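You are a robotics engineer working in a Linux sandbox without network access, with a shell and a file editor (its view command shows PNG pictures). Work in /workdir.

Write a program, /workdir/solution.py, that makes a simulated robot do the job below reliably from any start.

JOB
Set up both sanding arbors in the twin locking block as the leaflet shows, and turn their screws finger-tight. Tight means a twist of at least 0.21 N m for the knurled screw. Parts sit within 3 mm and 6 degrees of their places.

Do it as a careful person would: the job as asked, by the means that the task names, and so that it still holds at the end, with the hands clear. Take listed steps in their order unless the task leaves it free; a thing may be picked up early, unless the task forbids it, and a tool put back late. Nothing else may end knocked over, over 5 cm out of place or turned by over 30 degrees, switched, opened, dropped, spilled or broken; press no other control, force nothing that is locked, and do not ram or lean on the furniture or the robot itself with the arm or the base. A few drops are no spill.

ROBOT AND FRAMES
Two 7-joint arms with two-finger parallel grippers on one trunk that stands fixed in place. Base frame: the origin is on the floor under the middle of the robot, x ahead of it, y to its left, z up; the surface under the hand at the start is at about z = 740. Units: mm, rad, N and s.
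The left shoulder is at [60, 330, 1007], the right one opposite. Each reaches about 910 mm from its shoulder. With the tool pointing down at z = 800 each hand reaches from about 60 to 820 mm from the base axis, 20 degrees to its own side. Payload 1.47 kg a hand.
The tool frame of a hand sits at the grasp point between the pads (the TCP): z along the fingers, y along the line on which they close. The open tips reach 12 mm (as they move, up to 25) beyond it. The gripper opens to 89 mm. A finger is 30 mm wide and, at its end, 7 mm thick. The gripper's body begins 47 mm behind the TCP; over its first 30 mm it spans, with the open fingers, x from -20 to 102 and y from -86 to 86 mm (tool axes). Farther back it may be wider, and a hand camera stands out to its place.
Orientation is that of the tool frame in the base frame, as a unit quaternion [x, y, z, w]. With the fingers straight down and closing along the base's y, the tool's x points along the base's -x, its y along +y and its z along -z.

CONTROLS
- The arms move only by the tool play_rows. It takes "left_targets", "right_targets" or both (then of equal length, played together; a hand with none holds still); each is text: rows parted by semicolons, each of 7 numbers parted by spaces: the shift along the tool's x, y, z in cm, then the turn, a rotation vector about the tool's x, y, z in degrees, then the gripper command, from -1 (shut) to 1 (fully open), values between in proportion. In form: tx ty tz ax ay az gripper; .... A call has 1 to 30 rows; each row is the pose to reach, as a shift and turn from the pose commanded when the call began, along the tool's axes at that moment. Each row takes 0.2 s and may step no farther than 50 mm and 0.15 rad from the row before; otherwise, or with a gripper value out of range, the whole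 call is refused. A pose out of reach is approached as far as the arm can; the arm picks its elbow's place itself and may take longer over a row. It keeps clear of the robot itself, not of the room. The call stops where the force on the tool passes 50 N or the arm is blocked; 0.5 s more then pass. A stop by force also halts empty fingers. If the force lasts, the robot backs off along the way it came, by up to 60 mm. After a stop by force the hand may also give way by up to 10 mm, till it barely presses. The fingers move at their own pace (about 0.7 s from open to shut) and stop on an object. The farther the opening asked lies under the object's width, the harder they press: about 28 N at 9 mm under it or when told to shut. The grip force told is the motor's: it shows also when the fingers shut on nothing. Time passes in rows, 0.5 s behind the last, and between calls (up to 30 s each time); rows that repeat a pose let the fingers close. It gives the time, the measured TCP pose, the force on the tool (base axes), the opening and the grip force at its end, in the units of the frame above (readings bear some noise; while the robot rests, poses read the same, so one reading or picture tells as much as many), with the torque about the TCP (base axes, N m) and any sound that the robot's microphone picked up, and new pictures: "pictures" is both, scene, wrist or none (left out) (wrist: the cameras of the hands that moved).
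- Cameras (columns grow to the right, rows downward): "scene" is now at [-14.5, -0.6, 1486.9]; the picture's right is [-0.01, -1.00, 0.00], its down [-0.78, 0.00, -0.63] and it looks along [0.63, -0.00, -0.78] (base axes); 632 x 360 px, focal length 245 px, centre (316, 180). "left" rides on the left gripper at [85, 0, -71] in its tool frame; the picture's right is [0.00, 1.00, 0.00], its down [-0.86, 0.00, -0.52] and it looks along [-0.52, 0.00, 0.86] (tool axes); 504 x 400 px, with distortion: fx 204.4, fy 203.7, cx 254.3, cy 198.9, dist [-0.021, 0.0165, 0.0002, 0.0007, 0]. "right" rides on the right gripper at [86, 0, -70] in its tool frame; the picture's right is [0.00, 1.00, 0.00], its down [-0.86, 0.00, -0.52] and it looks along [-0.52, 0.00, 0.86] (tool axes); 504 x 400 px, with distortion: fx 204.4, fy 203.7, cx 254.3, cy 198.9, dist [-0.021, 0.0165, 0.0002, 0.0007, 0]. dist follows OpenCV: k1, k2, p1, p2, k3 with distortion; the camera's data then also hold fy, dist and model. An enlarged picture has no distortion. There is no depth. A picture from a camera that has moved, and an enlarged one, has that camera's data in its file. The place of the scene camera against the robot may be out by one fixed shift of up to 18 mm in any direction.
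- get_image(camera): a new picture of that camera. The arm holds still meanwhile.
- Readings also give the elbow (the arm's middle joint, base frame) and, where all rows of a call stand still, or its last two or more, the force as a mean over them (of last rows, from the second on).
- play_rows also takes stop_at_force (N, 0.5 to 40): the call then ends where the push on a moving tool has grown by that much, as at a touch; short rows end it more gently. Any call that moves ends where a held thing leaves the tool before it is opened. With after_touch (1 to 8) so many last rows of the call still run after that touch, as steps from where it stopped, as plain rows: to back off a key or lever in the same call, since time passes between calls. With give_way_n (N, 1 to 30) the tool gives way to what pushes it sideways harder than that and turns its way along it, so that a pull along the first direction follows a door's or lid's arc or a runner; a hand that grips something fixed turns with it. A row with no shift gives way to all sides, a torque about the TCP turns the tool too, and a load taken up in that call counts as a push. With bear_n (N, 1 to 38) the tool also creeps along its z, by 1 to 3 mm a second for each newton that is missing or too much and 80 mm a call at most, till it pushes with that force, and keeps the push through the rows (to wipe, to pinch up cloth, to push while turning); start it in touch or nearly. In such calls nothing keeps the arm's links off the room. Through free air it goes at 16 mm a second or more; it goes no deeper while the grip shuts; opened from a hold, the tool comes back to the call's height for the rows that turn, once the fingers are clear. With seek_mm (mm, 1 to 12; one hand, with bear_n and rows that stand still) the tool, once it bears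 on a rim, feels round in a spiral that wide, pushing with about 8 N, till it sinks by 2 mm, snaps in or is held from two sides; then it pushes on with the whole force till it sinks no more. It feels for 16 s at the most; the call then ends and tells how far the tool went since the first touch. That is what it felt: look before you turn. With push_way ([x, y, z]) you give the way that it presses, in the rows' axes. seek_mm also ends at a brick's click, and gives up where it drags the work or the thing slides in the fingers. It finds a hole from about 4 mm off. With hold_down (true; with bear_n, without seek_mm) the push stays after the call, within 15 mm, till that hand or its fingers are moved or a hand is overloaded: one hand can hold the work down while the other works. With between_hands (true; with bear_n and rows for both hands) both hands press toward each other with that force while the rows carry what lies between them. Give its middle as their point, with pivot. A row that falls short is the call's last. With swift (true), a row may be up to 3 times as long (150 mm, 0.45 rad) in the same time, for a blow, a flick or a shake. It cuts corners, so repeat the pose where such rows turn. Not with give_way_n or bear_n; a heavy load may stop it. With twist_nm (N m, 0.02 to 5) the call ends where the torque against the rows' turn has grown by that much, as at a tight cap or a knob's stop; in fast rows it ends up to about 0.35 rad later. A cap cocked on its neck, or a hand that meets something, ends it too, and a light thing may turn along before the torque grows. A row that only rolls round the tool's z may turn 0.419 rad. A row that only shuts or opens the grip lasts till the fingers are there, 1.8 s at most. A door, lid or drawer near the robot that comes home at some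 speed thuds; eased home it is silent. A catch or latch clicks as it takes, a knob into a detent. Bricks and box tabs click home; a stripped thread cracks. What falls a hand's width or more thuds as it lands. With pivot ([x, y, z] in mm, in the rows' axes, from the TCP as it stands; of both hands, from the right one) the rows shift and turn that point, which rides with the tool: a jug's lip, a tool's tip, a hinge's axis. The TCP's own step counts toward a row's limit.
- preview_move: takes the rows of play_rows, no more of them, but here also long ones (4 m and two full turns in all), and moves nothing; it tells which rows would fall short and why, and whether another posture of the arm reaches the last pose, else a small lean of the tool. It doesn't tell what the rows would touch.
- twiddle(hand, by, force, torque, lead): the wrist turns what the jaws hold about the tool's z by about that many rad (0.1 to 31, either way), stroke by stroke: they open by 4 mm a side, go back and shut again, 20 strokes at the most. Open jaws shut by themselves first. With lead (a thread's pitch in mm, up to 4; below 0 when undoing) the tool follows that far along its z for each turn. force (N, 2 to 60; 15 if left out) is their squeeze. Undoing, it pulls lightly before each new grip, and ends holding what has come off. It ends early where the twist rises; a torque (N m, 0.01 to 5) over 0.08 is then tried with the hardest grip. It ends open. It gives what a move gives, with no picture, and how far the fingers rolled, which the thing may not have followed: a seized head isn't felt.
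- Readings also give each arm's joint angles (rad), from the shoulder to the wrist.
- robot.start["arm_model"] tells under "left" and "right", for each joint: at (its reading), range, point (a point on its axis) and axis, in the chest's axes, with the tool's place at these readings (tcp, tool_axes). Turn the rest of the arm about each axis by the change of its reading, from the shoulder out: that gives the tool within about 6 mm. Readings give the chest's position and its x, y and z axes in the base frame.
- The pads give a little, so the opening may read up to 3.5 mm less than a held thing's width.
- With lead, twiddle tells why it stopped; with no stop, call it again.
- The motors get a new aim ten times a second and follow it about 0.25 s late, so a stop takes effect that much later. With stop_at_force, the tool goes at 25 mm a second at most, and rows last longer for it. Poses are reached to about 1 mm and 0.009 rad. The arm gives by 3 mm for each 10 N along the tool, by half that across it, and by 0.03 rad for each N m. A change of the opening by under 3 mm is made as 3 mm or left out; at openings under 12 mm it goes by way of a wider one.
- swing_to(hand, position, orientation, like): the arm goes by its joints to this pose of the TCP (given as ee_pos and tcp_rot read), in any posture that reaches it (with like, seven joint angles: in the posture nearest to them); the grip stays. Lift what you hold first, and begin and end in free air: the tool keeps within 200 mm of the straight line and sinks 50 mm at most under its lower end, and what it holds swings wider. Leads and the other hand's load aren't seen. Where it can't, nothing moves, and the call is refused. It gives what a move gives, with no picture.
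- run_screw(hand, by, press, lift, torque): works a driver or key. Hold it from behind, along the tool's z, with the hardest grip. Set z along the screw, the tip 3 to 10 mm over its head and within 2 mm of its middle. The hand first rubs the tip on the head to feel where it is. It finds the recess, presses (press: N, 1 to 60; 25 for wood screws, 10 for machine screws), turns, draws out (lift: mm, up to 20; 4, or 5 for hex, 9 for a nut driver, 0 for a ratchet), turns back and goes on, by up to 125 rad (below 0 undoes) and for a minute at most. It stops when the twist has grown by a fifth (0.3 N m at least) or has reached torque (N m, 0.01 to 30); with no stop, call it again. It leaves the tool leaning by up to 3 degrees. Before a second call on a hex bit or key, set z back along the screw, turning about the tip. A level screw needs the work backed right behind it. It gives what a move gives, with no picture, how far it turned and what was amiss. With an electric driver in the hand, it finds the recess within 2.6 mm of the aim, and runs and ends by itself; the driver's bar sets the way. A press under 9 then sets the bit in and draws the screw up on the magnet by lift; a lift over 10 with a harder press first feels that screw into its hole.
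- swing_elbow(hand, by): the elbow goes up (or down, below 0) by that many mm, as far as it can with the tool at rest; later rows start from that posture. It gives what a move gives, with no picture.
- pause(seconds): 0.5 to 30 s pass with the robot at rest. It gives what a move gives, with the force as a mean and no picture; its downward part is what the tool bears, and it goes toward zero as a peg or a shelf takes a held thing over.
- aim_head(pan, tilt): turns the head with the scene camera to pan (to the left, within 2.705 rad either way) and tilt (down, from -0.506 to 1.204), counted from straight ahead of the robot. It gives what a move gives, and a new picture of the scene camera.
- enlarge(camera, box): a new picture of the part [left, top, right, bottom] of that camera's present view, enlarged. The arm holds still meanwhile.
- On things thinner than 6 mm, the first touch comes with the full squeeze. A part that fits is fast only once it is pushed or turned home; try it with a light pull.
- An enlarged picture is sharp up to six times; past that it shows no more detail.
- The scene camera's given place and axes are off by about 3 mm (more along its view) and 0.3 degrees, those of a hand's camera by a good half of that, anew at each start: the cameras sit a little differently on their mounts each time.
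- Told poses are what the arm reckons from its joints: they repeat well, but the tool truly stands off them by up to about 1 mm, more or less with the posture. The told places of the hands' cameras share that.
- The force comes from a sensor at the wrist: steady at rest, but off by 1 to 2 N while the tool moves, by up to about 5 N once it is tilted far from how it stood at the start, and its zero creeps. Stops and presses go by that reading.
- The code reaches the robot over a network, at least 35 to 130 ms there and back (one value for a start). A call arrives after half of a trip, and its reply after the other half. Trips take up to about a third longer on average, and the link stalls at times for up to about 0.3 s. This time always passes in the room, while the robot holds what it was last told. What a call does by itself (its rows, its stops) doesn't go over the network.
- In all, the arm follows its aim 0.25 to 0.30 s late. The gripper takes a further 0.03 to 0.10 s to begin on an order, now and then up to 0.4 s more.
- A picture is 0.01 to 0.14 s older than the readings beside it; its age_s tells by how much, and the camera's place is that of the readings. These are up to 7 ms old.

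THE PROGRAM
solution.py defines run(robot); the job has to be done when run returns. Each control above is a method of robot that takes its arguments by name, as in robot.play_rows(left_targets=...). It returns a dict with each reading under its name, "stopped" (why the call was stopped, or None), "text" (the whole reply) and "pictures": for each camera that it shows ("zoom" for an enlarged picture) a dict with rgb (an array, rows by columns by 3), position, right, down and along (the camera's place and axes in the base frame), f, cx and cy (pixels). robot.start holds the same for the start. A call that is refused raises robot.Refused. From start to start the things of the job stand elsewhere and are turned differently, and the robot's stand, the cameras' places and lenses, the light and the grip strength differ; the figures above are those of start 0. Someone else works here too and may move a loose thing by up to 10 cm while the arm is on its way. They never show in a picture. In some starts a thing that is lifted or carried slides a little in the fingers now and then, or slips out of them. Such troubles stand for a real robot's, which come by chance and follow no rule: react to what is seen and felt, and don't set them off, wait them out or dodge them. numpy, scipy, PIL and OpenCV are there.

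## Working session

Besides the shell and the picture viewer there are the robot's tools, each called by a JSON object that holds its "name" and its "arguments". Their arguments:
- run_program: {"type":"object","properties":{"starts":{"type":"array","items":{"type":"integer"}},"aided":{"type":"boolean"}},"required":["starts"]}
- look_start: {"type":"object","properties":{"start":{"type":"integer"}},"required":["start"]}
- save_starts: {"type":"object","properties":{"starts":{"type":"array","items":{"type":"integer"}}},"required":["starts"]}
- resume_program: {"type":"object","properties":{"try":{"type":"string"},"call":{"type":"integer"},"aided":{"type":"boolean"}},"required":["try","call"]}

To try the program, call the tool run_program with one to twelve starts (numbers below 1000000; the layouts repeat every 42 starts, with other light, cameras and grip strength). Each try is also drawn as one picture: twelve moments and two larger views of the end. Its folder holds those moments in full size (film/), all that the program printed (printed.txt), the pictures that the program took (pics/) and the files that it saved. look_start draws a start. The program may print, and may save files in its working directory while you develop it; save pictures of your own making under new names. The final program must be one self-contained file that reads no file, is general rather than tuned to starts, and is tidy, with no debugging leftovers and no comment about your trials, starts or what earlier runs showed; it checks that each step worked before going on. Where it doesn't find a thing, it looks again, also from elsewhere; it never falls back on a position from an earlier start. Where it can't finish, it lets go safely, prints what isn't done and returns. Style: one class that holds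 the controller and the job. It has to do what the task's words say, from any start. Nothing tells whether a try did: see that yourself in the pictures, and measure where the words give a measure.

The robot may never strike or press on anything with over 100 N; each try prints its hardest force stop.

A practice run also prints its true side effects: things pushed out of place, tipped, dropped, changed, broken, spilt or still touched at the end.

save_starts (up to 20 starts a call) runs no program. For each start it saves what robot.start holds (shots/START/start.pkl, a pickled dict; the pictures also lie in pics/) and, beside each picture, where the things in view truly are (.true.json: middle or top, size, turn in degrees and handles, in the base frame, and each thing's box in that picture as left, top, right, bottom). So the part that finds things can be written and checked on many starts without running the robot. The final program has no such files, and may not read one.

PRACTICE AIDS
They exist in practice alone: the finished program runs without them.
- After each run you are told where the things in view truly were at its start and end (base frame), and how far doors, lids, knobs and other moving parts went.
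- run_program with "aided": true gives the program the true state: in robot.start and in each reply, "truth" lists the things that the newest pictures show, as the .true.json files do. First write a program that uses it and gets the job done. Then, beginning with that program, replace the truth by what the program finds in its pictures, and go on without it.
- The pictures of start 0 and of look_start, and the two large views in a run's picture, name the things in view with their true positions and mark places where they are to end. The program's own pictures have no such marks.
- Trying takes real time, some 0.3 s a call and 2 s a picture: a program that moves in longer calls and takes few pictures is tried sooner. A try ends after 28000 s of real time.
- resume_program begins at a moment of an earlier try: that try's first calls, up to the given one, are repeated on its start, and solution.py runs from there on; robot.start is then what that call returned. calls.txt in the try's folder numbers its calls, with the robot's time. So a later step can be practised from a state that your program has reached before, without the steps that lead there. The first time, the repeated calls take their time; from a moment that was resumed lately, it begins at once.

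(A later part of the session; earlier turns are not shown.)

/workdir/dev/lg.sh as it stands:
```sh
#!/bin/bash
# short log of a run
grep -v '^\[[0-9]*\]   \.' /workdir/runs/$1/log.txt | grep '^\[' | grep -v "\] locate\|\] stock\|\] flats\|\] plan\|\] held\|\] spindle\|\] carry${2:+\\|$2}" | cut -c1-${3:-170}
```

{"name": "run_program", "arguments": {"starts": [2,7,11,14,18,19,13,16]}}

```text
start 2: the program ran to its end; ended at 1180 s after 553 calls; force stops 0; side effects: none; picture: runs/022_start2/film.png
truly, at the start (base frame, mm): long arbor middle [436.0, 242.0, 835.0], turned -84.0 degrees; black distance ring middle [510.0, -71.0, 747.0], turned 78.0 degrees; guide bearing middle [436.0, 104.0, 746.0], turned 105.0 degrees; silver distance ring middle [494.0, -143.0, 744.0], turned 96.0 degrees; red sanding drum middle [446.0, -325.0, 750.0], turned 118.0 degrees; cup washer middle [520.0, 127.0, 745.0], turned 126.0 degrees; long arbor middle [525.0, 252.0, 835.0], turned -59.0 degrees; silver distance ring middle [418.0, 22.0, 744.0], turned 118.0 degrees; blue sanding drum middle [428.0, -221.0, 750.0], turned 81.0 degrees; silver distance ring middle [419.0, -117.0, 744.0], turned 107.0 degrees; green polishing drum middle [545.0, -281.0, 749.0], turned 84.0 degrees; cup washer middle [485.0, 34.0, 745.0], turned 89.0 degrees; knurled screw middle [625.0, -253.0, 764.0], turned 88.0 degrees; knurled screw middle [623.0, -313.0, 764.0], turned 88.0 degrees; arbor stand middle [480.0, 247.0, 780.0], turned -84.0 degrees; screw stand middle [624.0, -283.0, 753.0], turned -92.0 degrees
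truly, at the end (base frame, mm): long arbor middle [598.0, 49.0, 843.0], turned -92.0 degrees; black distance ring middle [598.0, 49.0, 877.0], turned 83.0 degrees; guide bearing middle [598.0, 49.0, 891.0], turned 116.0 degrees; silver distance ring middle [598.0, -82.0, 874.0], turned 91.0 degrees; red sanding drum middle [598.0, 49.0, 916.0], turned 135.0 degrees; cup washer middle [598.0, -82.0, 930.0], turned 92.0 degrees; long arbor middle [598.0, -82.0, 843.0], turned -92.0 degrees; silver distance ring middle [598.0, 49.0, 901.0], turned 119.0 degrees; blue sanding drum middle [598.0, -82.0, 889.0], turned 78.0 degrees; silver distance ring middle [598.0, -82.0, 903.0], turned 89.0 degrees; green polishing drum middle [598.0, -82.0, 916.0], turned 75.0 degrees; cup washer middle [598.0, 49.0, 930.0], turned 81.0 degrees; knurled screw middle [598.0, 49.0, 934.0], turned 24.0 degrees; knurled screw middle [598.0, -82.0, 934.0], turned -16.0 degrees; arbor stand middle [480.0, 247.0, 780.0], turned -84.0 degrees; brown mailer left inner wall middle [348.0, -524.0, 741.0], turned to 0.0 degrees (shut 90.0, open 0.0)
truly, parts that move: left sprung finger turns from 0 (shut) to 16 (open) degrees: -0 at the start, -0 to -0 on the way, -0 at the end; brown mailer left inner wall turns from 90 (shut) to 0 (open) degrees: 0 at the start, 0 to 0 on the way, 0 at the end; brown mailer left lid wing turns from 90 (shut) to 0 (open) degrees: 0 at the start, 0 to 0 on the way, 0 at the end

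start 7: the program ran to its end; ended at 1120 s after 505 calls; force stops 0; side effects: none; picture: runs/022_start7/film.png
truly, at the start (base frame, mm): long arbor middle [495.0, 251.0, 835.0], turned -63.0 degrees; black distance ring middle [499.0, -53.0, 747.0], turned 119.0 degrees; guide bearing middle [444.0, 127.0, 746.0], turned 66.0 degrees; silver distance ring middle [534.0, -203.0, 744.0], turned 103.0 degrees; red sanding drum middle [423.0, -319.0, 750.0], turned 97.0 degrees; cup washer middle [530.0, 159.0, 745.0], turned 102.0 degrees; long arbor middle [575.0, 292.0, 835.0], turned -38.0 degrees; silver distance ring middle [420.0, 15.0, 744.0], turned 80.0 degrees; blue sanding drum middle [448.0, -216.0, 750.0], turned 81.0 degrees; silver distance ring middle [476.0, -115.0, 744.0], turned 78.0 degrees; green polishing drum middle [521.0, -315.0, 749.0], turned 85.0 degrees; cup washer middle [486.0, 23.0, 745.0], turned 89.0 degrees; knurled screw middle [613.0, -228.0, 764.0], turned 107.0 degrees; knurled screw middle [631.0, -285.0, 764.0], turned 107.0 degrees; arbor stand middle [535.0, 272.0, 780.0], turned -63.0 degrees; screw stand middle [622.0, -256.0, 753.0], turned -73.0 degrees
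truly, at the end (base frame, mm): long arbor middle [598.0, -83.0, 843.0], turned -91.0 degrees; black distance ring middle [598.0, 50.0, 877.0], turned 115.0 degrees; guide bearing middle [598.0, 49.0, 891.0], turned 57.0 degrees; silver distance ring middle [598.0, -83.0, 903.0], turned 105.0 degrees; red sanding drum middle [598.0, 50.0, 916.0], turned 114.0 degrees; cup washer middle [598.0, -84.0, 930.0], turned 0.0 degrees; long arbor middle [598.0, 50.0, 843.0], turned -92.0 degrees; silver distance ring middle [598.0, 50.0, 901.0], turned 87.0 degrees; blue sanding drum middle [598.0, -83.0, 889.0], turned 84.0 degrees; silver distance ring middle [598.0, -83.0, 874.0], turned 74.0 degrees; green polishing drum middle [598.0, -83.0, 916.0], turned 99.0 degrees; cup washer middle [598.0, 50.0, 930.0], turned 83.0 degrees; knurled screw middle [598.0, -83.0, 934.0], turned -11.0 degrees; knurled screw middle [598.0, 50.0, 934.0], turned 34.0 degrees; brown mailer left inner wall middle [348.0, -524.0, 741.0], turned to 0.0 degrees (shut 90.0, open 0.0); left sprung finger middle [537.0, 620.0, 849.0], turned to -0.0 degrees (shut 0.0, open 16.0)
truly, parts that move: left sprung finger turns from 0 (shut) to 16 (open) degrees: -0 at the start, -0 to -0 on the way, -0 at the end; brown mailer left inner wall turns from 90 (shut) to 0 (open) degrees: 0 at the start, 0 to 0 on the way, 0 at the end; brown mailer left wall top turns from 90 (shut) to 0 (open) degrees: 0 at the start, 0 to 0 on the way, 0 at the end

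start 11: the program ran to its end; ended at 1098 s after 506 calls; force stops 0; side effects: none; picture: runs/022_start11/film.png
truly, at the start (base frame, mm): long arbor middle [487.0, 287.0, 835.0], turned -128.0 degrees; black distance ring middle [502.0, -42.0, 747.0], turned 95.0 degrees; guide bearing middle [449.0, 120.0, 746.0], turned 86.0 degrees; silver distance ring middle [500.0, -148.0, 744.0], turned 75.0 degrees; red sanding drum middle [428.0, -317.0, 750.0], turned 75.0 degrees; cup washer middle [510.0, 84.0, 745.0], turned 99.0 degrees; long arbor middle [558.0, 232.0, 835.0], turned -103.0 degrees; silver distance ring middle [432.0, 43.0, 744.0], turned 75.0 degrees; blue sanding drum middle [412.0, -170.0, 750.0], turned 92.0 degrees; silver distance ring middle [418.0, -51.0, 744.0], turned 90.0 degrees; green polishing drum middle [544.0, -302.0, 749.0], turned 112.0 degrees; cup washer middle [509.0, 18.0, 745.0], turned 76.0 degrees; knurled screw middle [640.0, -198.0, 764.0], turned 125.0 degrees; knurled screw middle [674.0, -247.0, 764.0], turned 125.0 degrees; arbor stand middle [523.0, 259.0, 780.0], turned -128.0 degrees; scrap tray middle [518.0, 473.0, 755.0], turned -90.0 degrees
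truly, at the end (base frame, mm): long arbor middle [598.0, 49.0, 843.0], turned -92.0 degrees; black distance ring middle [598.0, 49.0, 877.0], turned 107.0 degrees; guide bearing middle [598.0, 49.0, 891.0], turned 95.0 degrees; silver distance ring middle [598.0, -82.0, 903.0], turned 67.0 degrees; red sanding drum middle [598.0, 49.0, 916.0], turned 91.0 degrees; cup washer middle [598.0, 49.0, 930.0], turned 92.0 degrees; long arbor middle [598.0, -82.0, 843.0], turned -92.0 degrees; silver distance ring middle [598.0, 49.0, 901.0], turned 76.0 degrees; blue sanding drum middle [598.0, -82.0, 889.0], turned 66.0 degrees; silver distance ring middle [598.0, -82.0, 874.0], turned 68.0 degrees; green polishing drum middle [598.0, -82.0, 917.0], turned 105.0 degrees; cup washer middle [598.0, -82.0, 930.0], turned 46.0 degrees; knurled screw middle [598.0, 49.0, 934.0], turned 36.0 degrees; knurled screw middle [598.0, -82.0, 934.0], turned -58.0 degrees; brown mailer left inner wall middle [348.0, -524.0, 741.0], turned to 0.0 degrees (shut 90.0, open 0.0); left sprung finger middle [537.0, 620.0, 849.0], turned to -0.0 degrees (shut 0.0, open 16.0)
truly, parts that move: left sprung finger turns from 0 (shut) to 16 (open) degrees: -0 at the start, -0 to -0 on the way, -0 at the end; brown mailer left inner wall turns from 90 (shut) to 0 (open) degrees: 0 at the start, 0 to 0 on the way, 0 at the end; brown mailer left wall top turns from 90 (shut) to 0 (open) degrees: 0 at the start, 0 to 0 on the way, 0 at the end

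start 14: the program ran to its end; ended at 1214 s after 517 calls; force stops 0; side effects: none; picture: runs/022_start14/film.png
truly, at the start (base frame, mm): long arbor middle [506.0, 253.0, 835.0], turned -88.0 degrees; black distance ring middle [506.0, -63.0, 747.0], turned 115.0 degrees; guide bearing middle [452.0, 159.0, 746.0], turned 94.0 degrees; silver distance ring middle [471.0, -147.0, 744.0], turned 79.0 degrees; red sanding drum middle [428.0, -325.0, 750.0], turned 120.0 degrees; cup washer middle [580.0, 172.0, 745.0], turned 70.0 degrees; long arbor middle [595.0, 256.0, 835.0], turned -63.0 degrees; silver distance ring middle [439.0, 57.0, 744.0], turned 89.0 degrees; blue sanding drum middle [439.0, -233.0, 750.0], turned 67.0 degrees; silver distance ring middle [439.0, -11.0, 744.0], turned 120.0 degrees; green polishing drum middle [550.0, -212.0, 749.0], turned 99.0 degrees; cup washer middle [515.0, 18.0, 745.0], turned 101.0 degrees; knurled screw middle [683.0, -272.0, 764.0], turned 66.0 degrees; knurled screw middle [659.0, -327.0, 764.0], turned 66.0 degrees; arbor stand middle [551.0, 255.0, 780.0], turned -88.0 degrees; scrap tray middle [518.0, 473.0, 755.0], turned -90.0 degrees
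truly, at the end (base frame, mm): long arbor middle [598.0, 49.0, 843.0], turned -92.0 degrees; black distance ring middle [598.0, 49.0, 877.0], turned 136.0 degrees; guide bearing middle [597.0, 49.0, 891.0], turned 50.0 degrees; silver distance ring middle [598.0, -83.0, 874.0], turned 73.0 degrees; red sanding drum middle [598.0, 49.0, 916.0], turned 105.0 degrees; cup washer middle [598.0, -83.0, 930.0], turned -82.0 degrees; long arbor middle [598.0, -83.0, 843.0], turned -92.0 degrees; silver distance ring middle [597.0, 49.0, 901.0], turned 92.0 degrees; blue sanding drum middle [598.0, -83.0, 889.0], turned 54.0 degrees; silver distance ring middle [598.0, -83.0, 903.0], turned 93.0 degrees; green polishing drum middle [598.0, -83.0, 916.0], turned 112.0 degrees; cup washer middle [598.0, 49.0, 930.0], turned 85.0 degrees; knurled screw middle [598.0, -83.0, 934.0], turned -132.0 degrees; knurled screw middle [598.0, 49.0, 934.0], turned 37.0 degrees; brown mailer left inner wall middle [348.0, -524.0, 741.0], turned to 0.0 degrees (shut 90.0, open 0.0); left sprung finger middle [537.0, 620.0, 849.0], turned to -0.0 degrees (shut 0.0, open 16.0)
truly, parts that move: left sprung finger turns from 0 (shut) to 16 (open) degrees: -0 at the start, -0 to -0 on the way, -0 at the end; brown mailer left inner wall turns from 90 (shut) to 0 (open) degrees: 0 at the start, 0 to 0 on the way, 0 at the end; brown mailer left wall top turns from 90 (shut) to 0 (open) degrees: 0 at the start, 0 to 0 on the way, 0 at the end; brown mailer left lid wing turns from 90 (shut) to 0 (open) degrees: 0 at the start, 0 to 0 on the way, 0 at the end

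start 18: the program ran to its end; ended at 569 s after 329 calls; force stops 0; side effects: none; picture: runs/022_start18/film.png
truly, at the start (base frame, mm): long arbor middle [498.0, 213.0, 835.0], turned -81.0 degrees; black distance ring middle [569.0, -138.0, 747.0], turned 88.0 degrees; guide bearing middle [495.0, 86.0, 746.0], turned 112.0 degrees; silver distance ring middle [499.0, -167.0, 744.0], turned 103.0 degrees; red sanding drum middle [524.0, -389.0, 750.0], turned 90.0 degrees; cup washer middle [605.0, 106.0, 745.0], turned 89.0 degrees; long arbor middle [587.0, 228.0, 835.0], turned -56.0 degrees; silver distance ring middle [467.0, -10.0, 744.0], turned 117.0 degrees; blue sanding drum middle [482.0, -245.0, 750.0], turned 103.0 degrees; silver distance ring middle [558.0, 5.0, 744.0], turned 76.0 degrees; green polishing drum middle [588.0, -263.0, 749.0], turned 99.0 degrees; cup washer middle [553.0, -67.0, 745.0], turned 124.0 degrees; knurled screw middle [711.0, -278.0, 764.0], turned 94.0 degrees; knurled screw middle [715.0, -338.0, 764.0], turned 94.0 degrees; arbor stand middle [542.0, 221.0, 780.0], turned -81.0 degrees; scrap tray middle [568.0, 423.0, 755.0], turned -90.0 degrees
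truly, at the end (base frame, mm): long arbor middle [648.0, -1.0, 843.0], turned -95.0 degrees; black distance ring middle [648.0, -1.0, 877.0], turned 88.0 degrees; guide bearing middle [648.0, -1.0, 891.0], turned 120.0 degrees; silver distance ring middle [649.0, -133.0, 874.0], turned 151.0 degrees; red sanding drum middle [648.0, -1.0, 916.0], turned 76.0 degrees; cup washer middle [605.0, 106.0, 745.0], turned 89.0 degrees; long arbor middle [649.0, -133.0, 843.0], turned -90.0 degrees; silver distance ring middle [648.0, -1.0, 901.0], turned 120.0 degrees; blue sanding drum middle [649.0, -133.0, 889.0], turned 107.0 degrees; silver distance ring middle [649.0, -133.0, 903.0], turned 74.0 degrees; green polishing drum middle [588.0, -263.0, 749.0], turned 99.0 degrees; cup washer middle [553.0, -67.0, 745.0], turned 124.0 degrees; knurled screw middle [711.0, -278.0, 764.0], turned 94.0 degrees; knurled screw middle [715.0, -338.0, 764.0], turned 94.0 degrees; left sprung finger middle [587.0, 570.0, 849.0], turned to -0.0 degrees (shut 0.0, open 16.0); brown mailer left inner wall middle [398.0, -574.0, 741.0], turned to 0.0 degrees (shut 90.0, open 0.0)
truly, parts that move: left sprung finger turns from 0 (shut) to 16 (open) degrees: -0 at the start, -0 to -0 on the way, -0 at the end; right sprung finger turns from 0 (shut) to 16 (open) degrees: -0 at the start, -0 to -0 on the way, -0 at the end; brown mailer left inner wall turns from 90 (shut) to 0 (open) degrees: 0 at the start, 0 to 0 on the way, 0 at the end
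Stopped: no silver ring is to be seen. Not done: silver ring on B, green drum on B, washer on A, washer on B, screw on A, screw on B

start 19: the program ran to its end; ended at 1425 s after 776 calls; force stops 0; side effects: none; picture: runs/022_start19/film.png
truly, at the start (base frame, mm): long arbor middle [502.0, 301.0, 835.0], turned -99.0 degrees; black distance ring middle [505.0, -41.0, 747.0], turned 120.0 degrees; guide bearing middle [436.0, 148.0, 746.0], turned 79.0 degrees; silver distance ring middle [506.0, -149.0, 744.0], turned 94.0 degrees; red sanding drum middle [416.0, -292.0, 750.0], turned 92.0 degrees; cup washer middle [506.0, 80.0, 745.0], turned 96.0 degrees; long arbor middle [590.0, 286.0, 835.0], turned -74.0 degrees; silver distance ring middle [444.0, 27.0, 744.0], turned 77.0 degrees; blue sanding drum middle [432.0, -126.0, 750.0], turned 114.0 degrees; silver distance ring middle [431.0, -44.0, 744.0], turned 85.0 degrees; green polishing drum middle [527.0, -267.0, 749.0], turned 69.0 degrees; cup washer middle [514.0, 19.0, 745.0], turned 88.0 degrees; knurled screw middle [665.0, -273.0, 764.0], turned 113.0 degrees; knurled screw middle [689.0, -329.0, 764.0], turned 113.0 degrees; arbor stand middle [546.0, 294.0, 780.0], turned -99.0 degrees; arbor leaflet middle [787.0, -17.0, 953.0], turned -90.0 degrees
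truly, at the end (base frame, mm): long arbor middle [598.0, 49.0, 843.0], turned -92.0 degrees; black distance ring middle [598.0, 49.0, 877.0], turned 137.0 degrees; guide bearing middle [598.0, 48.0, 891.0], turned 72.0 degrees; silver distance ring middle [598.0, -83.0, 874.0], turned 91.0 degrees; red sanding drum middle [598.0, 48.0, 916.0], turned 108.0 degrees; cup washer middle [598.0, 49.0, 930.0], turned 92.0 degrees; long arbor middle [598.0, -83.0, 843.0], turned -93.0 degrees; silver distance ring middle [598.0, 49.0, 901.0], turned 79.0 degrees; blue sanding drum middle [598.0, -83.0, 889.0], turned 105.0 degrees; silver distance ring middle [598.0, -83.0, 903.0], turned 70.0 degrees; green polishing drum middle [597.0, -83.0, 917.0], turned 80.0 degrees; cup washer middle [598.0, -83.0, 931.0], turned 77.0 degrees; knurled screw middle [598.0, -83.0, 938.0], turned 86.0 degrees; knurled screw middle [598.0, 49.0, 934.0], turned 22.0 degrees; brown mailer left inner wall middle [348.0, -524.0, 741.0], turned to 0.0 degrees (shut 90.0, open 0.0); left sprung finger middle [537.0, 620.0, 849.0], turned to -0.0 degrees (shut 0.0, open 16.0)
truly, parts that move: left sprung finger turns from 0 (shut) to 16 (open) degrees: -0 at the start, -0 to -0 on the way, -0 at the end; brown mailer left inner wall turns from 90 (shut) to 0 (open) degrees: 0 at the start, 0 to 0 on the way, 0 at the end; brown mailer left wall top turns from 90 (shut) to 0 (open) degrees: 0 at the start, 0 to 0 on the way, 0 at the end; brown mailer left lid wing turns from 90 (shut) to 0 (open) degrees: 0 at the start, 0 to 0 on the way, 0 at the end
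Stopped: the screw for arbor B: the fingers did not close on it. Not done: screw on B

start 13: the program ran to its end; ended at 1486 s after 790 calls; force stops 0; side effects: none; picture: runs/022_start13/film.png
truly, at the start (base frame, mm): long arbor middle [513.0, 280.0, 835.0], turned -69.0 degrees; black distance ring middle [514.0, -40.0, 747.0], turned 101.0 degrees; guide bearing middle [442.0, 106.0, 746.0], turned 66.0 degrees; silver distance ring middle [507.0, -112.0, 744.0], turned 71.0 degrees; red sanding drum middle [449.0, -290.0, 750.0], turned 75.0 degrees; cup washer middle [608.0, 152.0, 745.0], turned 101.0 degrees; long arbor middle [597.0, 312.0, 835.0], turned -44.0 degrees; silver distance ring middle [425.0, 33.0, 744.0], turned 99.0 degrees; blue sanding drum middle [422.0, -181.0, 750.0], turned 84.0 degrees; silver distance ring middle [442.0, -87.0, 744.0], turned 85.0 degrees; green polishing drum middle [612.0, -211.0, 749.0], turned 95.0 degrees; cup washer middle [490.0, 39.0, 745.0], turned 84.0 degrees; knurled screw middle [610.0, -284.0, 764.0], turned 92.0 degrees; knurled screw middle [613.0, -343.0, 764.0], turned 92.0 degrees; arbor stand middle [555.0, 296.0, 780.0], turned -69.0 degrees; screw stand middle [611.0, -314.0, 753.0], turned -88.0 degrees
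truly, at the end (base frame, mm): long arbor middle [598.0, -83.0, 843.0], turned -95.0 degrees; black distance ring middle [598.0, 49.0, 877.0], turned 169.0 degrees; guide bearing middle [598.0, 49.0, 891.0], turned 79.0 degrees; silver distance ring middle [598.0, -83.0, 903.0], turned 55.0 degrees; red sanding drum middle [598.0, 50.0, 916.0], turned 95.0 degrees; cup washer middle [598.0, -83.0, 931.0], turned 124.0 degrees; long arbor middle [598.0, 50.0, 843.0], turned -93.0 degrees; silver distance ring middle [598.0, 50.0, 901.0], turned 108.0 degrees; blue sanding drum middle [598.0, -83.0, 889.0], turned 77.0 degrees; silver distance ring middle [598.0, -83.0, 874.0], turned 70.0 degrees; green polishing drum middle [598.0, -83.0, 917.0], turned 4.0 degrees; cup washer middle [598.0, 50.0, 931.0], turned 88.0 degrees; knurled screw middle [610.0, -284.0, 764.0], turned 92.0 degrees; knurled screw middle [598.0, 50.0, 935.0], turned -131.0 degrees; brown mailer left inner wall middle [348.0, -524.0, 741.0], turned to 0.0 degrees (shut 90.0, open 0.0); left sprung finger middle [537.0, 620.0, 849.0], turned to -0.0 degrees (shut 0.0, open 16.0)
truly, parts that move: left sprung finger turns from 0 (shut) to 16 (open) degrees: -0 at the start, -0 to -0 on the way, -0 at the end; brown mailer left inner wall turns from 90 (shut) to 0 (open) degrees: 0 at the start, 0 to 0 on the way, 0 at the end; brown mailer left wall top turns from 90 (shut) to 0 (open) degrees: 0 at the start, 0 to 0 on the way, 0 at the end; brown mailer left lid wing turns from 90 (shut) to 0 (open) degrees: 0 at the start, 0 to 0 on the way, 0 at the end
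Stopped: the screw for arbor A: the fingers did not close on it. Not done: screw on A, screw on B

start 16: the program ran to its end; ended at 1131 s after 507 calls; force stops 0; side effects: none; picture: runs/022_start16/film.png
truly, at the start (base frame, mm): long arbor middle [486.0, 271.0, 835.0], turned -107.0 degrees; black distance ring middle [503.0, -70.0, 747.0], turned 94.0 degrees; guide bearing middle [424.0, 131.0, 746.0], turned 67.0 degrees; silver distance ring middle [455.0, -131.0, 744.0], turned 91.0 degrees; red sanding drum middle [429.0, -315.0, 750.0], turned 73.0 degrees; cup washer middle [568.0, 155.0, 745.0], turned 84.0 degrees; long arbor middle [572.0, 246.0, 835.0], turned -82.0 degrees; silver distance ring middle [495.0, 123.0, 744.0], turned 97.0 degrees; blue sanding drum middle [433.0, -222.0, 750.0], turned 120.0 degrees; silver distance ring middle [413.0, 13.0, 744.0], turned 68.0 degrees; green polishing drum middle [517.0, -239.0, 749.0], turned 95.0 degrees; cup washer middle [505.0, -5.0, 745.0], turned 91.0 degrees; knurled screw middle [621.0, -283.0, 764.0], turned 125.0 degrees; knurled screw middle [656.0, -332.0, 764.0], turned 125.0 degrees; screw stand middle [638.0, -308.0, 753.0], turned -55.0 degrees; arbor stand middle [529.0, 258.0, 780.0], turned -107.0 degrees
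truly, at the end (base frame, mm): long arbor middle [598.0, 49.0, 843.0], turned -92.0 degrees; black distance ring middle [598.0, 49.0, 877.0], turned 115.0 degrees; guide bearing middle [598.0, 49.0, 891.0], turned 73.0 degrees; silver distance ring middle [598.0, -82.0, 874.0], turned 80.0 degrees; red sanding drum middle [598.0, 49.0, 916.0], turned 88.0 degrees; cup washer middle [598.0, -82.0, 930.0], turned 151.0 degrees; long arbor middle [598.0, -82.0, 843.0], turned -91.0 degrees; silver distance ring middle [597.0, 49.0, 901.0], turned 86.0 degrees; blue sanding drum middle [598.0, -83.0, 889.0], turned 117.0 degrees; silver distance ring middle [598.0, -82.0, 903.0], turned 35.0 degrees; green polishing drum middle [598.0, -83.0, 916.0], turned 54.0 degrees; cup washer middle [597.0, 49.0, 930.0], turned 70.0 degrees; knurled screw middle [598.0, 49.0, 934.0], turned 35.0 degrees; knurled screw middle [598.0, -82.0, 934.0], turned 30.0 degrees; brown mailer left inner wall middle [348.0, -524.0, 741.0], turned to 0.0 degrees (shut 90.0, open 0.0); left sprung finger middle [537.0, 620.0, 849.0], turned to -0.0 degrees (shut 0.0, open 16.0)
truly, parts that move: left sprung finger turns from 0 (shut) to 16 (open) degrees: -0 at the start, -0 to -0 on the way, -0 at the end; brown mailer left inner wall turns from 90 (shut) to 0 (open) degrees: 0 at the start, 0 to 0 on the way, 0 at the end; brown mailer left wall top turns from 90 (shut) to 0 (open) degrees: 0 at the start, 0 to 0 on the way, 0 at the end; brown mailer left lid wing turns from 90 (shut) to 0 (open) degrees: 0 at the start, 0 to 0 on the way, 0 at the end
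```

```bash
cd /workdir; for s in 2 7 11 14 16 18; do echo == $s; grep "SETBACK\|FIRM\|SOUND\|pressed\|after twist\|after seek" runs/022_start$s/log.txt | cut -c1-160; done; echo; dev/lg.sh 022_start18 'UNTANGLE' 200 | tail -22
```

```text
== 2
[239] left after twist 0.4
[383] SETBACK Missing('the silver ring is not on the spindle')
[550] left after seek 4.7
[553] left after twist 0.8
[631] SETBACK Missing('the fingers did not close on it')
[743] screw depth after seek 11.7
[950] FIRM [0.28, 0.26, 0.28, 0.37, 0.27, 0.34, 0.3, 0.29, 0.23, 0.31]
[1173] FIRM [0.26, 0.3, 0.25, 0.27, 0.31, 0.33, 0.41, 0.32, 0.27, 0.29]
== 7
[451] left after seek 0.2
[536] left after seek 0.0
[888] FIRM [0.26, 0.27, 0.33, 0.33, 0.39, 0.34, 0.25, 0.14, 0.32, 0.22]
[1113] FIRM [0.15, 0.2, 0.23, 0.35, 0.25, 0.35, 0.28, 0.14, 0.14, 0.4]
== 11
[239] left after twist 0.2
[349] left after seek 36.1
[354] left after twist 0.6
[447] left after seek 0.2
[525] left after twist 0.0
[641] screw depth after seek 12.4
[853] FIRM [0.32, 0.23, 0.21, 0.33, 0.34, 0.32, 0.22, 0.22, 0.3, 0.23]
[1091] FIRM [0.19, 0.22, 0.22, 0.35, 0.21, 0.3, 0.29, 0.41, 0.3, 0.22]
== 14
[274] SETBACK Setback('the silver ring is no longer there')
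[354] left after twist 0.2
[451] left after twist 10.4
[455] left after twist 6.0
[458] left after twist -0.8
[519] left after seek -0.5
[679] left after seek 1.7
[696] left after seek 1.4
[957] FIRM [0.29, 0.23, 0.33, 0.34, 0.33, 0.33, 0.32, 0.23, 0.31, 0.24]
[1015] screw depth after seek 14.35
[1207] FIRM [0.17, 0.18, 0.2, 0.22, 0.25, 0.28, 0.23, 0.25, 0.35, 0.42]
== 16
[241] left after twist 0.0
[349] left after seek -0.1
[523] left after twist 6.1
[526] left after twist 5.0
[530] left after twist 2.1
[532] left after twist -0.2
[679] screw depth after seek 12.4
[893] FIRM [0.12, 0.27, 0.32, 0.3, 0.19, 0.31, 0.19, 0.14, 0.32, 0.21]
[1124] FIRM [0.21, 0.22, 0.28, 0.27, 0.14, 0.28, 0.31, 0.35, 0.31, 0.28]
== 18
[229] left after twist 0.3
[426] left after seek 13.1
[429] left after twist 12.6
[433] left after twist 12.4
[436] left after twist 12.2
[440] left after twist 9.3
[507] SETBACK Setback('the left hand did not get where it was sent')

[335] touch blue drum 0.49 [-0.4, -0.3, 0.8]
[336] === STEP A silver ring
[359] grasp 36 35.2 28.0
[367] moved in hand [ 0.01 -0.02  0.01] 0.3
[371] left 0.6
[380] touch silver ring 0.39 [0.2, 0.1, 0.6]
[382] === STEP A red drum
[398] grasp 56 53.6 10.9
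[412] moved in hand [-0.07  0.    0.07] 0.29
[415] left 19.3
[426] left after seek 13.1
[429] left after twist 12.6
[433] left after twist 12.4
[436] left after twist 12.2
[440] left after twist 9.3
[451] touch red drum 0.59 [-0.7, -0.2, 0.8]
[452] === STEP B silver ring
[487] grasp 36 36.0 28.1
[496] moved in hand [ 0.06  0.01 -0.01] -0.31
[499] left 0.31
[507] SETBACK Setback('the left hand did not get where it was sent')
[507] === STEP B silver ring
```

```bash
cd /workdir; for s in 19 13; do echo == $s; grep "SETBACK" runs/022_start$s/log.txt | head -3; dev/lg.sh 022_start$s 'UNTANGLE\|firm' 200 | sed -n '/=== STEP A screw/,$p' | head -48; done
```

```text
== 19
[1011] SETBACK Missing('the fingers did not close on it')
[1049] SETBACK Missing('the fingers did not close on it')
[1085] SETBACK Missing('the fingers did not close on it')
[612] === STEP A screw
[629] screws []
[641] grasp 28 27.3 27.8
[650] moved in hand [-0.17  0.07  0.13] 0.81
[654] screw depth 12.1
[666] screw top [-0.14 -0.07 25.35] 1.0
[733] TWIDDLE 17.98 7 None
[740] screw top [-0.5  -0.58 21.75] 1.0
[807] TWIDDLE 17.98 7 None
[814] screw top [-0.63 -0.25 18.12] 1.0
[843] TWIDDLE 2.6 4 the twist at the wrist rose to the torque asked for
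[847] screw top [-0.21 -1.03 18.04] 1.0
[852] grasp 28 27.3 27.6
[868] FIRM [0.29, 0.33, 0.34, 0.38, 0.35, 0.23, 0.38, 0.26, 0.2, 0.37]
[870] === STEP B screw
[883] screws []
[898] grasp 28 27.3 27.4
[906] moved in hand [-0.01 -0.04 -0.08] -0.21
[910] screw depth 12.3
[916] screw top [-2.29  0.69 24.88] 1.0
[983] TWIDDLE 20.77 7 None
[996] screw top [-4.36  1.5  36.38] 0.46
[1001] TWIDDLE 0.0 0 the jaws are shut, and hold nothing
[1005] screw top [-2.3   0.19 37.55] 0.42
[1010] grasp 28 0.0 22.3
[1011] SETBACK Missing('the fingers did not close on it')
[1021] screws [('lying screw', [576.0, 415.0, 758.0], -0.12)]
[1021] screws []
[1021] === STEP B screw
[1030] screw top [-2.47  0.37 37.69] 0.46
[1032] screw top [-2.6   0.24 37.98] 0.42
[1038] TWIDDLE 0.0 0 the jaws are shut, and hold nothing
[1042] screw top [-2.73  0.1  37.71] 0.46
[1047] grasp 28 0.0 17.4
[1049] SETBACK Missing('the fingers did not close on it')
[1059] screws []
[1059] screws []
[1059] === STEP B screw
[1067] screw top [-2.35  0.28 37.57] 0.42
[1069] screw top [-2.38  0.24 37.6 ] 0.42
[1075] TWIDDLE 0.0 0 the jaws are shut, and hold nothing
[1079] screw top [-2.49  0.43 38.05] 0.46
[1083] grasp 28 0.0 22.2
[1085] SETBACK Missing('the fingers did not close on it')
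[1095] screws [('lying screw', [579.0, 415.0, 758.0], -0.1)]
[1095] screws []
[1095] === STEP B screw
[1104] screw top [-2.58  0.29 37.81] 0.46
== 13
[174] SETBACK Missing('the black ring is no longer there')
[967] SETBACK Missing('the fingers did not close on it')
[1025] SETBACK Missing('the fingers did not close on it')
[735] === STEP A screw
[755] screws []
[769] grasp 28 27.2 28.2
[778] moved in hand [-1.72  0.06  1.77] -0.18
[782] screw depth 13.88
[797] screw top [ 0.29 -1.9  27.28] 1.0
[863] TWIDDLE 18.15 7 None
[871] screw top [ 1.49 -3.47 33.03] 0.79
[937] TWIDDLE 18.15 7 None
[945] screw top [-0.13 -0.   35.79] 0.38
[948] screw top [-0.45  0.25 35.61] 0.42
[956] TWIDDLE 0.0 0 the jaws are shut, and hold nothing
[960] screw top [-0.16  0.17 35.7 ] 0.42
[966] grasp 28 0.0 20.7
[967] SETBACK Missing('the fingers did not close on it')
[976] screws [('lying screw', [585.0, 413.0, 758.0], -0.2)]
[976] screws []
[976] === STEP A screw
[988] screw top [-0.31  0.09 35.93] 0.38
[991] screw top [-0.44  0.08 35.98] 0.42
[995] screw top [-0.2  -0.11 36.1 ] 0.38
[999] screw top [-0.53  0.24 35.62] 0.42
[1007] TWIDDLE 0.0 0 the jaws are shut, and hold nothing
[1012] screw top [-0.25  0.13 35.7 ] 0.38
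[1016] screw top [-0.49  0.3  35.81] 0.42
[1023] grasp 28 0.0 20.3
[1025] SETBACK Missing('the fingers did not close on it')
[1033] screws [('lying screw', [578.0, 413.0, 758.0], -0.17)]
[1033] screws []
[1033] === STEP A screw
[1044] screw top [-0.01 -0.22 35.98] 0.42
[1046] screw top [-0.01 -0.18 35.97] 0.42
[1052] TWIDDLE 0.0 0 the jaws are shut, and hold nothing
[1057] screw top [-0.2  -0.1  35.83] 0.42
[1062] grasp 28 0.0 22.5
[1063] SETBACK Missing('the fingers did not close on it')
[1072] screws [('lying screw', [591.0, 408.0, 758.0], -0.08)]
[1072] screws []
[1072] === STEP A screw
[1084] screw top [-0.13 -0.14 36.02] 0.38
[1088] screw top [-0.53  0.12 35.96] 0.42
[1091] screw top [-0.14  0.24 35.89] 0.42
[1097] TWIDDLE 0.0 0 the jaws are shut, and hold nothing
[1101] screw top [-0.06  0.1  35.8 ] 0.42
[1107] grasp 28 0.0 19.7
[1108] SETBACK Missing('the fingers did not close on it')
[1116] screws [('lying screw', [584.0, 414.0, 758.0], -0.15)]
[1116] screws []
```

```bash
cd /workdir; sed -n '/=== STEP B screw/,$p' runs/022_start19/log.txt | grep "pic\|locate\|screw top" | sed -n '7,22p' | cut -c1-230; echo; sed -n '/=== STEP A screw/,$p' runs/022_start13/log.txt | grep "pic\|locate\|screw top" | sed -n '8,26p' | cut -c1-230; echo;  sed -n '/^\[499\]/,/^\[508\]/p' runs/022_start18/log.txt | cut -c1-260
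```

```text
[898] locate [ 664.08 -274.67  783.18] -> (array([ 663.53, -273.92,  782.76]), array([-0.  ,  0.01,  1.  ]), 0.43184777204361224) [0.38, 0.35, 0.34]
[906]   . pic 84 right
[906] locate [599.91 -83.63 980.02] -> (array([599.92, -83.67, 980.11]), array([-0.01, -0.  ,  1.  ]), 0.46484810015600586) [0.38, 0.36, 0.34]
[916]   . pic 85 right
[916] locate [599.32 -83.35 960.5 ] -> (array([597.02, -82.66, 960.38]), array([-0.,  0.,  1.]), 0.4703909951365656) [0.45, 0.44, 0.42]
[916] screw top [-2.29  0.69 24.88] 1.0
[996]   . pic 86 right
[996] locate [599.32 -83.35 960.38] -> (array([594.96, -81.85, 971.88]), array([ 0., -0.,  1.]), 0.2037015898515367) [0.13]
[996] screw top [-4.36  1.5  36.38] 0.46
[1005]   . pic 87 right
[1005] locate [599.32 -83.35 971.88] -> (array([597.01, -83.16, 973.05]), array([-0.,  0.,  1.]), 0.34849903939498794) [0.2, 0.19, 0.18]
[1005] screw top [-2.3   0.19 37.55] 0.42
[1019]   . pic 89 left
[1021]   . pic 90 right
[1030]   . pic 91 right
[1030] locate [599.32 -83.35 973.05] -> (array([596.85, -82.98, 973.19]), array([ 0., -0.,  1.]), 0.3812301880421324) [0.2, 0.2, 0.18]

[778]   . pic 79 right
[778] locate [594.39  46.8  983.11] -> (array([596.04,  47.29, 981.33]), array([0.01, 0.  , 1.  ]), 0.37719134525913334) [0.33, 0.31, 0.31]
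[797]   . pic 80 left
[797] locate [598.33  48.45 960.5 ] -> (array([598.62,  46.55, 962.78]), array([-0.,  0.,  1.]), 0.39461408560681677) [0.52, 0.52, 0.5]
[797] screw top [ 0.29 -1.9  27.28] 1.0
[871]   . pic 81 left
[871] locate [598.33  48.45 962.78] -> (array([599.82,  44.98, 968.53]), array([ 0., -0.,  1.]), 0.22923054049412409) [0.23, 0.22, 0.22]
[871] screw top [ 1.49 -3.47 33.03] 0.79
[945]   . pic 82 left
[945] locate [598.33  48.45 968.53] -> (array([598.2 ,  48.44, 971.29]), array([ 0., -0.,  1.]), 0.36811897236232954) [0.17, 0.16]
[945] screw top [-0.13 -0.   35.79] 0.38
[948]   . pic 83 left
[948] locate [598.33  48.45 968.53] -> (array([597.87,  48.7 , 971.11]), array([0., 0., 1.]), 0.3817298775538802) [0.26, 0.24, 0.24]
[948] screw top [-0.45  0.25 35.61] 0.42
[960]   . pic 84 left
[960] locate [598.33  48.45 971.11] -> (array([598.16,  48.62, 971.2 ]), array([-0.,  0.,  1.]), 0.3589234966267314) [0.19, 0.17]
[960] screw top [-0.16  0.17 35.7 ] 0.42
[973]   . pic 86 left
[976]   . pic 87 right

[499]   . l [645.2, -132.0, 928.6] yaw -18 F [-0.5, 1.0, 3.0] Tz 0.0 w 36.0 27.7 j [0.2, 0.9, 0.8, 1.2, -0.9, 1.0, -2.3] {'stop_at_force': 7}  
[499] left 0.31
[501]   . l [645.1, -131.9, 926.8] yaw -18 F [0.3, 0.3, 0.1] Tz -0.01 w 47.6 0.1 j [0.2, 0.9, 0.8, 1.2, -0.9, 1.0, -2.3]   
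[502]   . l [645.6, -132.6, 980.8] yaw -18 F [0.4, 0.1, 0.0] Tz 0.0 w 47.6 0.1 j [0.3, 0.9, 0.8, 1.1, -0.9, 1.1, -2.4]   
[503]   . l [645.1, -131.9, 1009.8] yaw -18 F [0.3, 0.0, 0.2] Tz 0.01 w 26.8 0.1 j [0.3, 0.9, 0.8, 1.0, -0.9, 1.2, -2.4]   
[505]   . l [644.2, -130.7, 1008.8] yaw 0 F [0.2, -0.2, 0.0] Tz 0.02 w 26.8 0.0 j [0.6, 1.1, 0.7, 0.4, -0.8, 1.5, -2.3]   
[505]   . newkey left hand out of reach, approached as far as the arm can row 5 (row 5: the arm is stretched; short by 1.0 mm and 0.087 rad)
[506]   . l [643.0, -129.5, 1008.7] yaw 1 F [0.2, 0.2, -0.1] Tz -0.01 w 26.8 0.0 j [0.6, 1.1, 0.6, 0.4, -0.8, 1.5, -2.3]   
[507]   . l [641.3, -127.4, 1007.6] yaw 4 F [0.2, 0.1, -0.2] Tz 0.01 w 26.8 0.0 j [0.6, 1.1, 0.6, 0.4, -0.8, 1.5, -2.3]   
[507] SETBACK Setback('the left hand did not get where it was sent')
[507] === STEP B silver ring
[511]   . l [518.9, 199.6, 1100.3] yaw 4 F [0.3, 0.3, -0.1] Tz 0.01 w 88.4 0.2 j [-0.5, 0.0, 0.8, 1.7, -0.0, 1.5, -2.8]   
[511]   . pic 54 left
[514]   . r [520.8, -199.9, 1098.7] yaw -4 F [-0.8, -0.2, 0.1] Tz -0.01 w 88.8 0.0 j [0.2, 0.0, 0.0, 1.7, -0.0, 1.5, -2.8]   
[514]   . pic 55 right
[514] stock [('washer', [606.0, 106.0], 0.98), ('washer', [553.0, -66.0], 0.97)]
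[514] stock [('green drum', [587.0, -261.0], 0.99), ('washer', [551.0, -65.0], 0.99), ('screw', [715.0, -337.0], 0.67), ('screw', [711.0, -276.0], 0.61), ('washer', [602.0, 98.0], 0.4)]
[520]   . r [359.9, -399.8, 1080.1] yaw -33 F [-0.2, 0.0, -0.1] Tz -0.01 w 88.8 0.0 j [-0.0, -0.6, -0.2, 2.2, -0.1, 1.5, -2.7]   
[522]   . l [454.1, 59.4, 1100.3] yaw -14 F [0.3, 0.2, -0.3] Tz 0.01 w 88.4 0.2 j [-0.3, 0.0, 0.9, 1.7, -0.0, 1.5, -2.8]   
[522]   . pic 56 left
[525]   . l [358.8, 399.5, 1079.5] yaw 33 F [0.3, 0.2, -0.2] Tz 0.01 w 88.4 0.0 j [-0.6, -0.6, 0.2, 2.2, 0.1, 1.5, -2.9]   
[528]   . r [455.7, -59.6, 1099.4] yaw 14 F [-0.3, -0.2, 0.3] Tz -0.01 w 88.8 0.0 j [0.4, 0.0, 0.2, 1.7, -0.0, 1.5, -2.8]   
[528]   . pic 57 right
[528] stock [('washer', [554.0, -68.0], 0.97), ('washer', [606.0, 106.0], 0.95)]
[528] stock [('green drum', [587.0, -261.0], 0.97), ('washer', [553.0, -65.0], 0.98), ('washer', [604.0, 109.0], 0.95), ('screw', [717.0, -337.0], 0.55), ('screw', [712.0, -277.0], 0.53)]
[534]   . r [359.2, -400.2, 1079.8] yaw -33 F [-0.4, -0.3, 0.1] Tz -0.01 w 88.8 0.1 j [0.0, -0.6, -0.2, 2.2, -0.1, 1.5, -2.7]   
[537]   . l [595.3, 299.9, 1099.3] yaw 17 F [0.1, 0.1, 0.0] Tz 0.01 w 88.4 0.0 j [-0.4, 0.2, 0.5, 1.4, -0.1, 1.5, -2.7]   
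[537]   . pic 58 left
[539]   . r [595.1, -299.2, 1099.9] yaw -17 F [-0.4, 0.1, -0.5] Tz -0.01 w 88.8 0.0 j [0.1, 0.2, -0.1, 1.4, 0.0, 1.5, -2.8]   
[539]   . pic 59 right
[539] stock [('washer', [605.0, 106.0], 0.99)]
[539] stock [('green drum', [587.0, -261.0], 1.0), ('washer', [551.0, -65.0], 0.99), ('screw', [715.0, -336.0], 0.69), ('screw', [710.0, -276.0], 0.68)]
[545]   . r [360.0, -399.8, 1079.8] yaw -33 F [-0.1, -0.3, 0.1] Tz 0.0 w 88.8 0.0 j [0.0, -0.6, -0.2, 2.2, -0.1, 1.5, -2.7]   
[547]   . l [595.0, 100.1, 1100.0] yaw -3 F [0.2, 0.5, -0.1] Tz 0.01 w 88.4 0.0 j [-0.0, 0.5, 0.6, 1.1, -0.3, 1.7, -2.6]   
[547]   . pic 60 left
[551]   . l [358.9, 400.1, 1078.8] yaw 33 F [0.3, 0.3, -0.2] Tz 0.01 w 88.4 0.0 j [-0.6, -0.6, 0.2, 2.2, 0.1, 1.5, -2.9]   
[554]   . r [595.8, -100.2, 1099.0] yaw 3 F [-0.2, -0.1, 0.4] Tz -0.01 w 88.8 0.1 j [0.3, 0.4, 0.1, 1.1, -0.0, 1.6, -2.8]   
[554]   . pic 61 right
[554] stock [('washer', [554.0, -67.0], 0.99), ('washer', [606.0, 106.0], 0.99)]
[554] stock [('green drum', [587.0, -262.0], 0.99), ('washer', [552.0, -66.0], 0.99), ('washer', [603.0, 109.0], 0.98), ('screw', [715.0, -337.0], 0.67), ('screw', [710.0, -277.0], 0.66)]
[558]   . l [445.1, 329.3, 1099.5] yaw 20 F [0.3, 0.3, -0.1] Tz 0.0 w 88.4 0.1 j [-0.4, -0.3, 0.4, 2.0, 0.1, 1.5, -2.9]   
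[558]   . pic 62 left
[561]   . r [445.1, -330.6, 1100.0] yaw -20 F [-0.3, 0.1, -0.2] Tz -0.01 w 88.8 0.0 j [0.1, -0.3, -0.1, 2.0, -0.0, 1.5, -2.8]   
[561]   . pic 63 right
[561] stock [('washer', [606.0, 106.0], 0.93)]
[561] stock [('green drum', [587.0, -260.0], 0.98), ('washer', [552.0, -64.0], 0.98), ('screw', [715.0, -336.0], 0.63), ('screw', [716.0, -276.0], 0.42)]
[566]   . l [360.1, 400.6, 1079.3] yaw 33 F [0.5, 0.4, -0.2] Tz 0.01 w 88.4 0.0 j [-0.5, -0.6, 0.2, 2.2, 0.1, 1.5, -2.9]   
[568]   . r [359.3, -400.1, 1080.0] yaw -33 F [-0.3, 0.2, 0.1] Tz -0.01 w 88.8 0.1 j [-0.0, -0.6, -0.1, 2.2, -0.1, 1.5, -2.7]   
```

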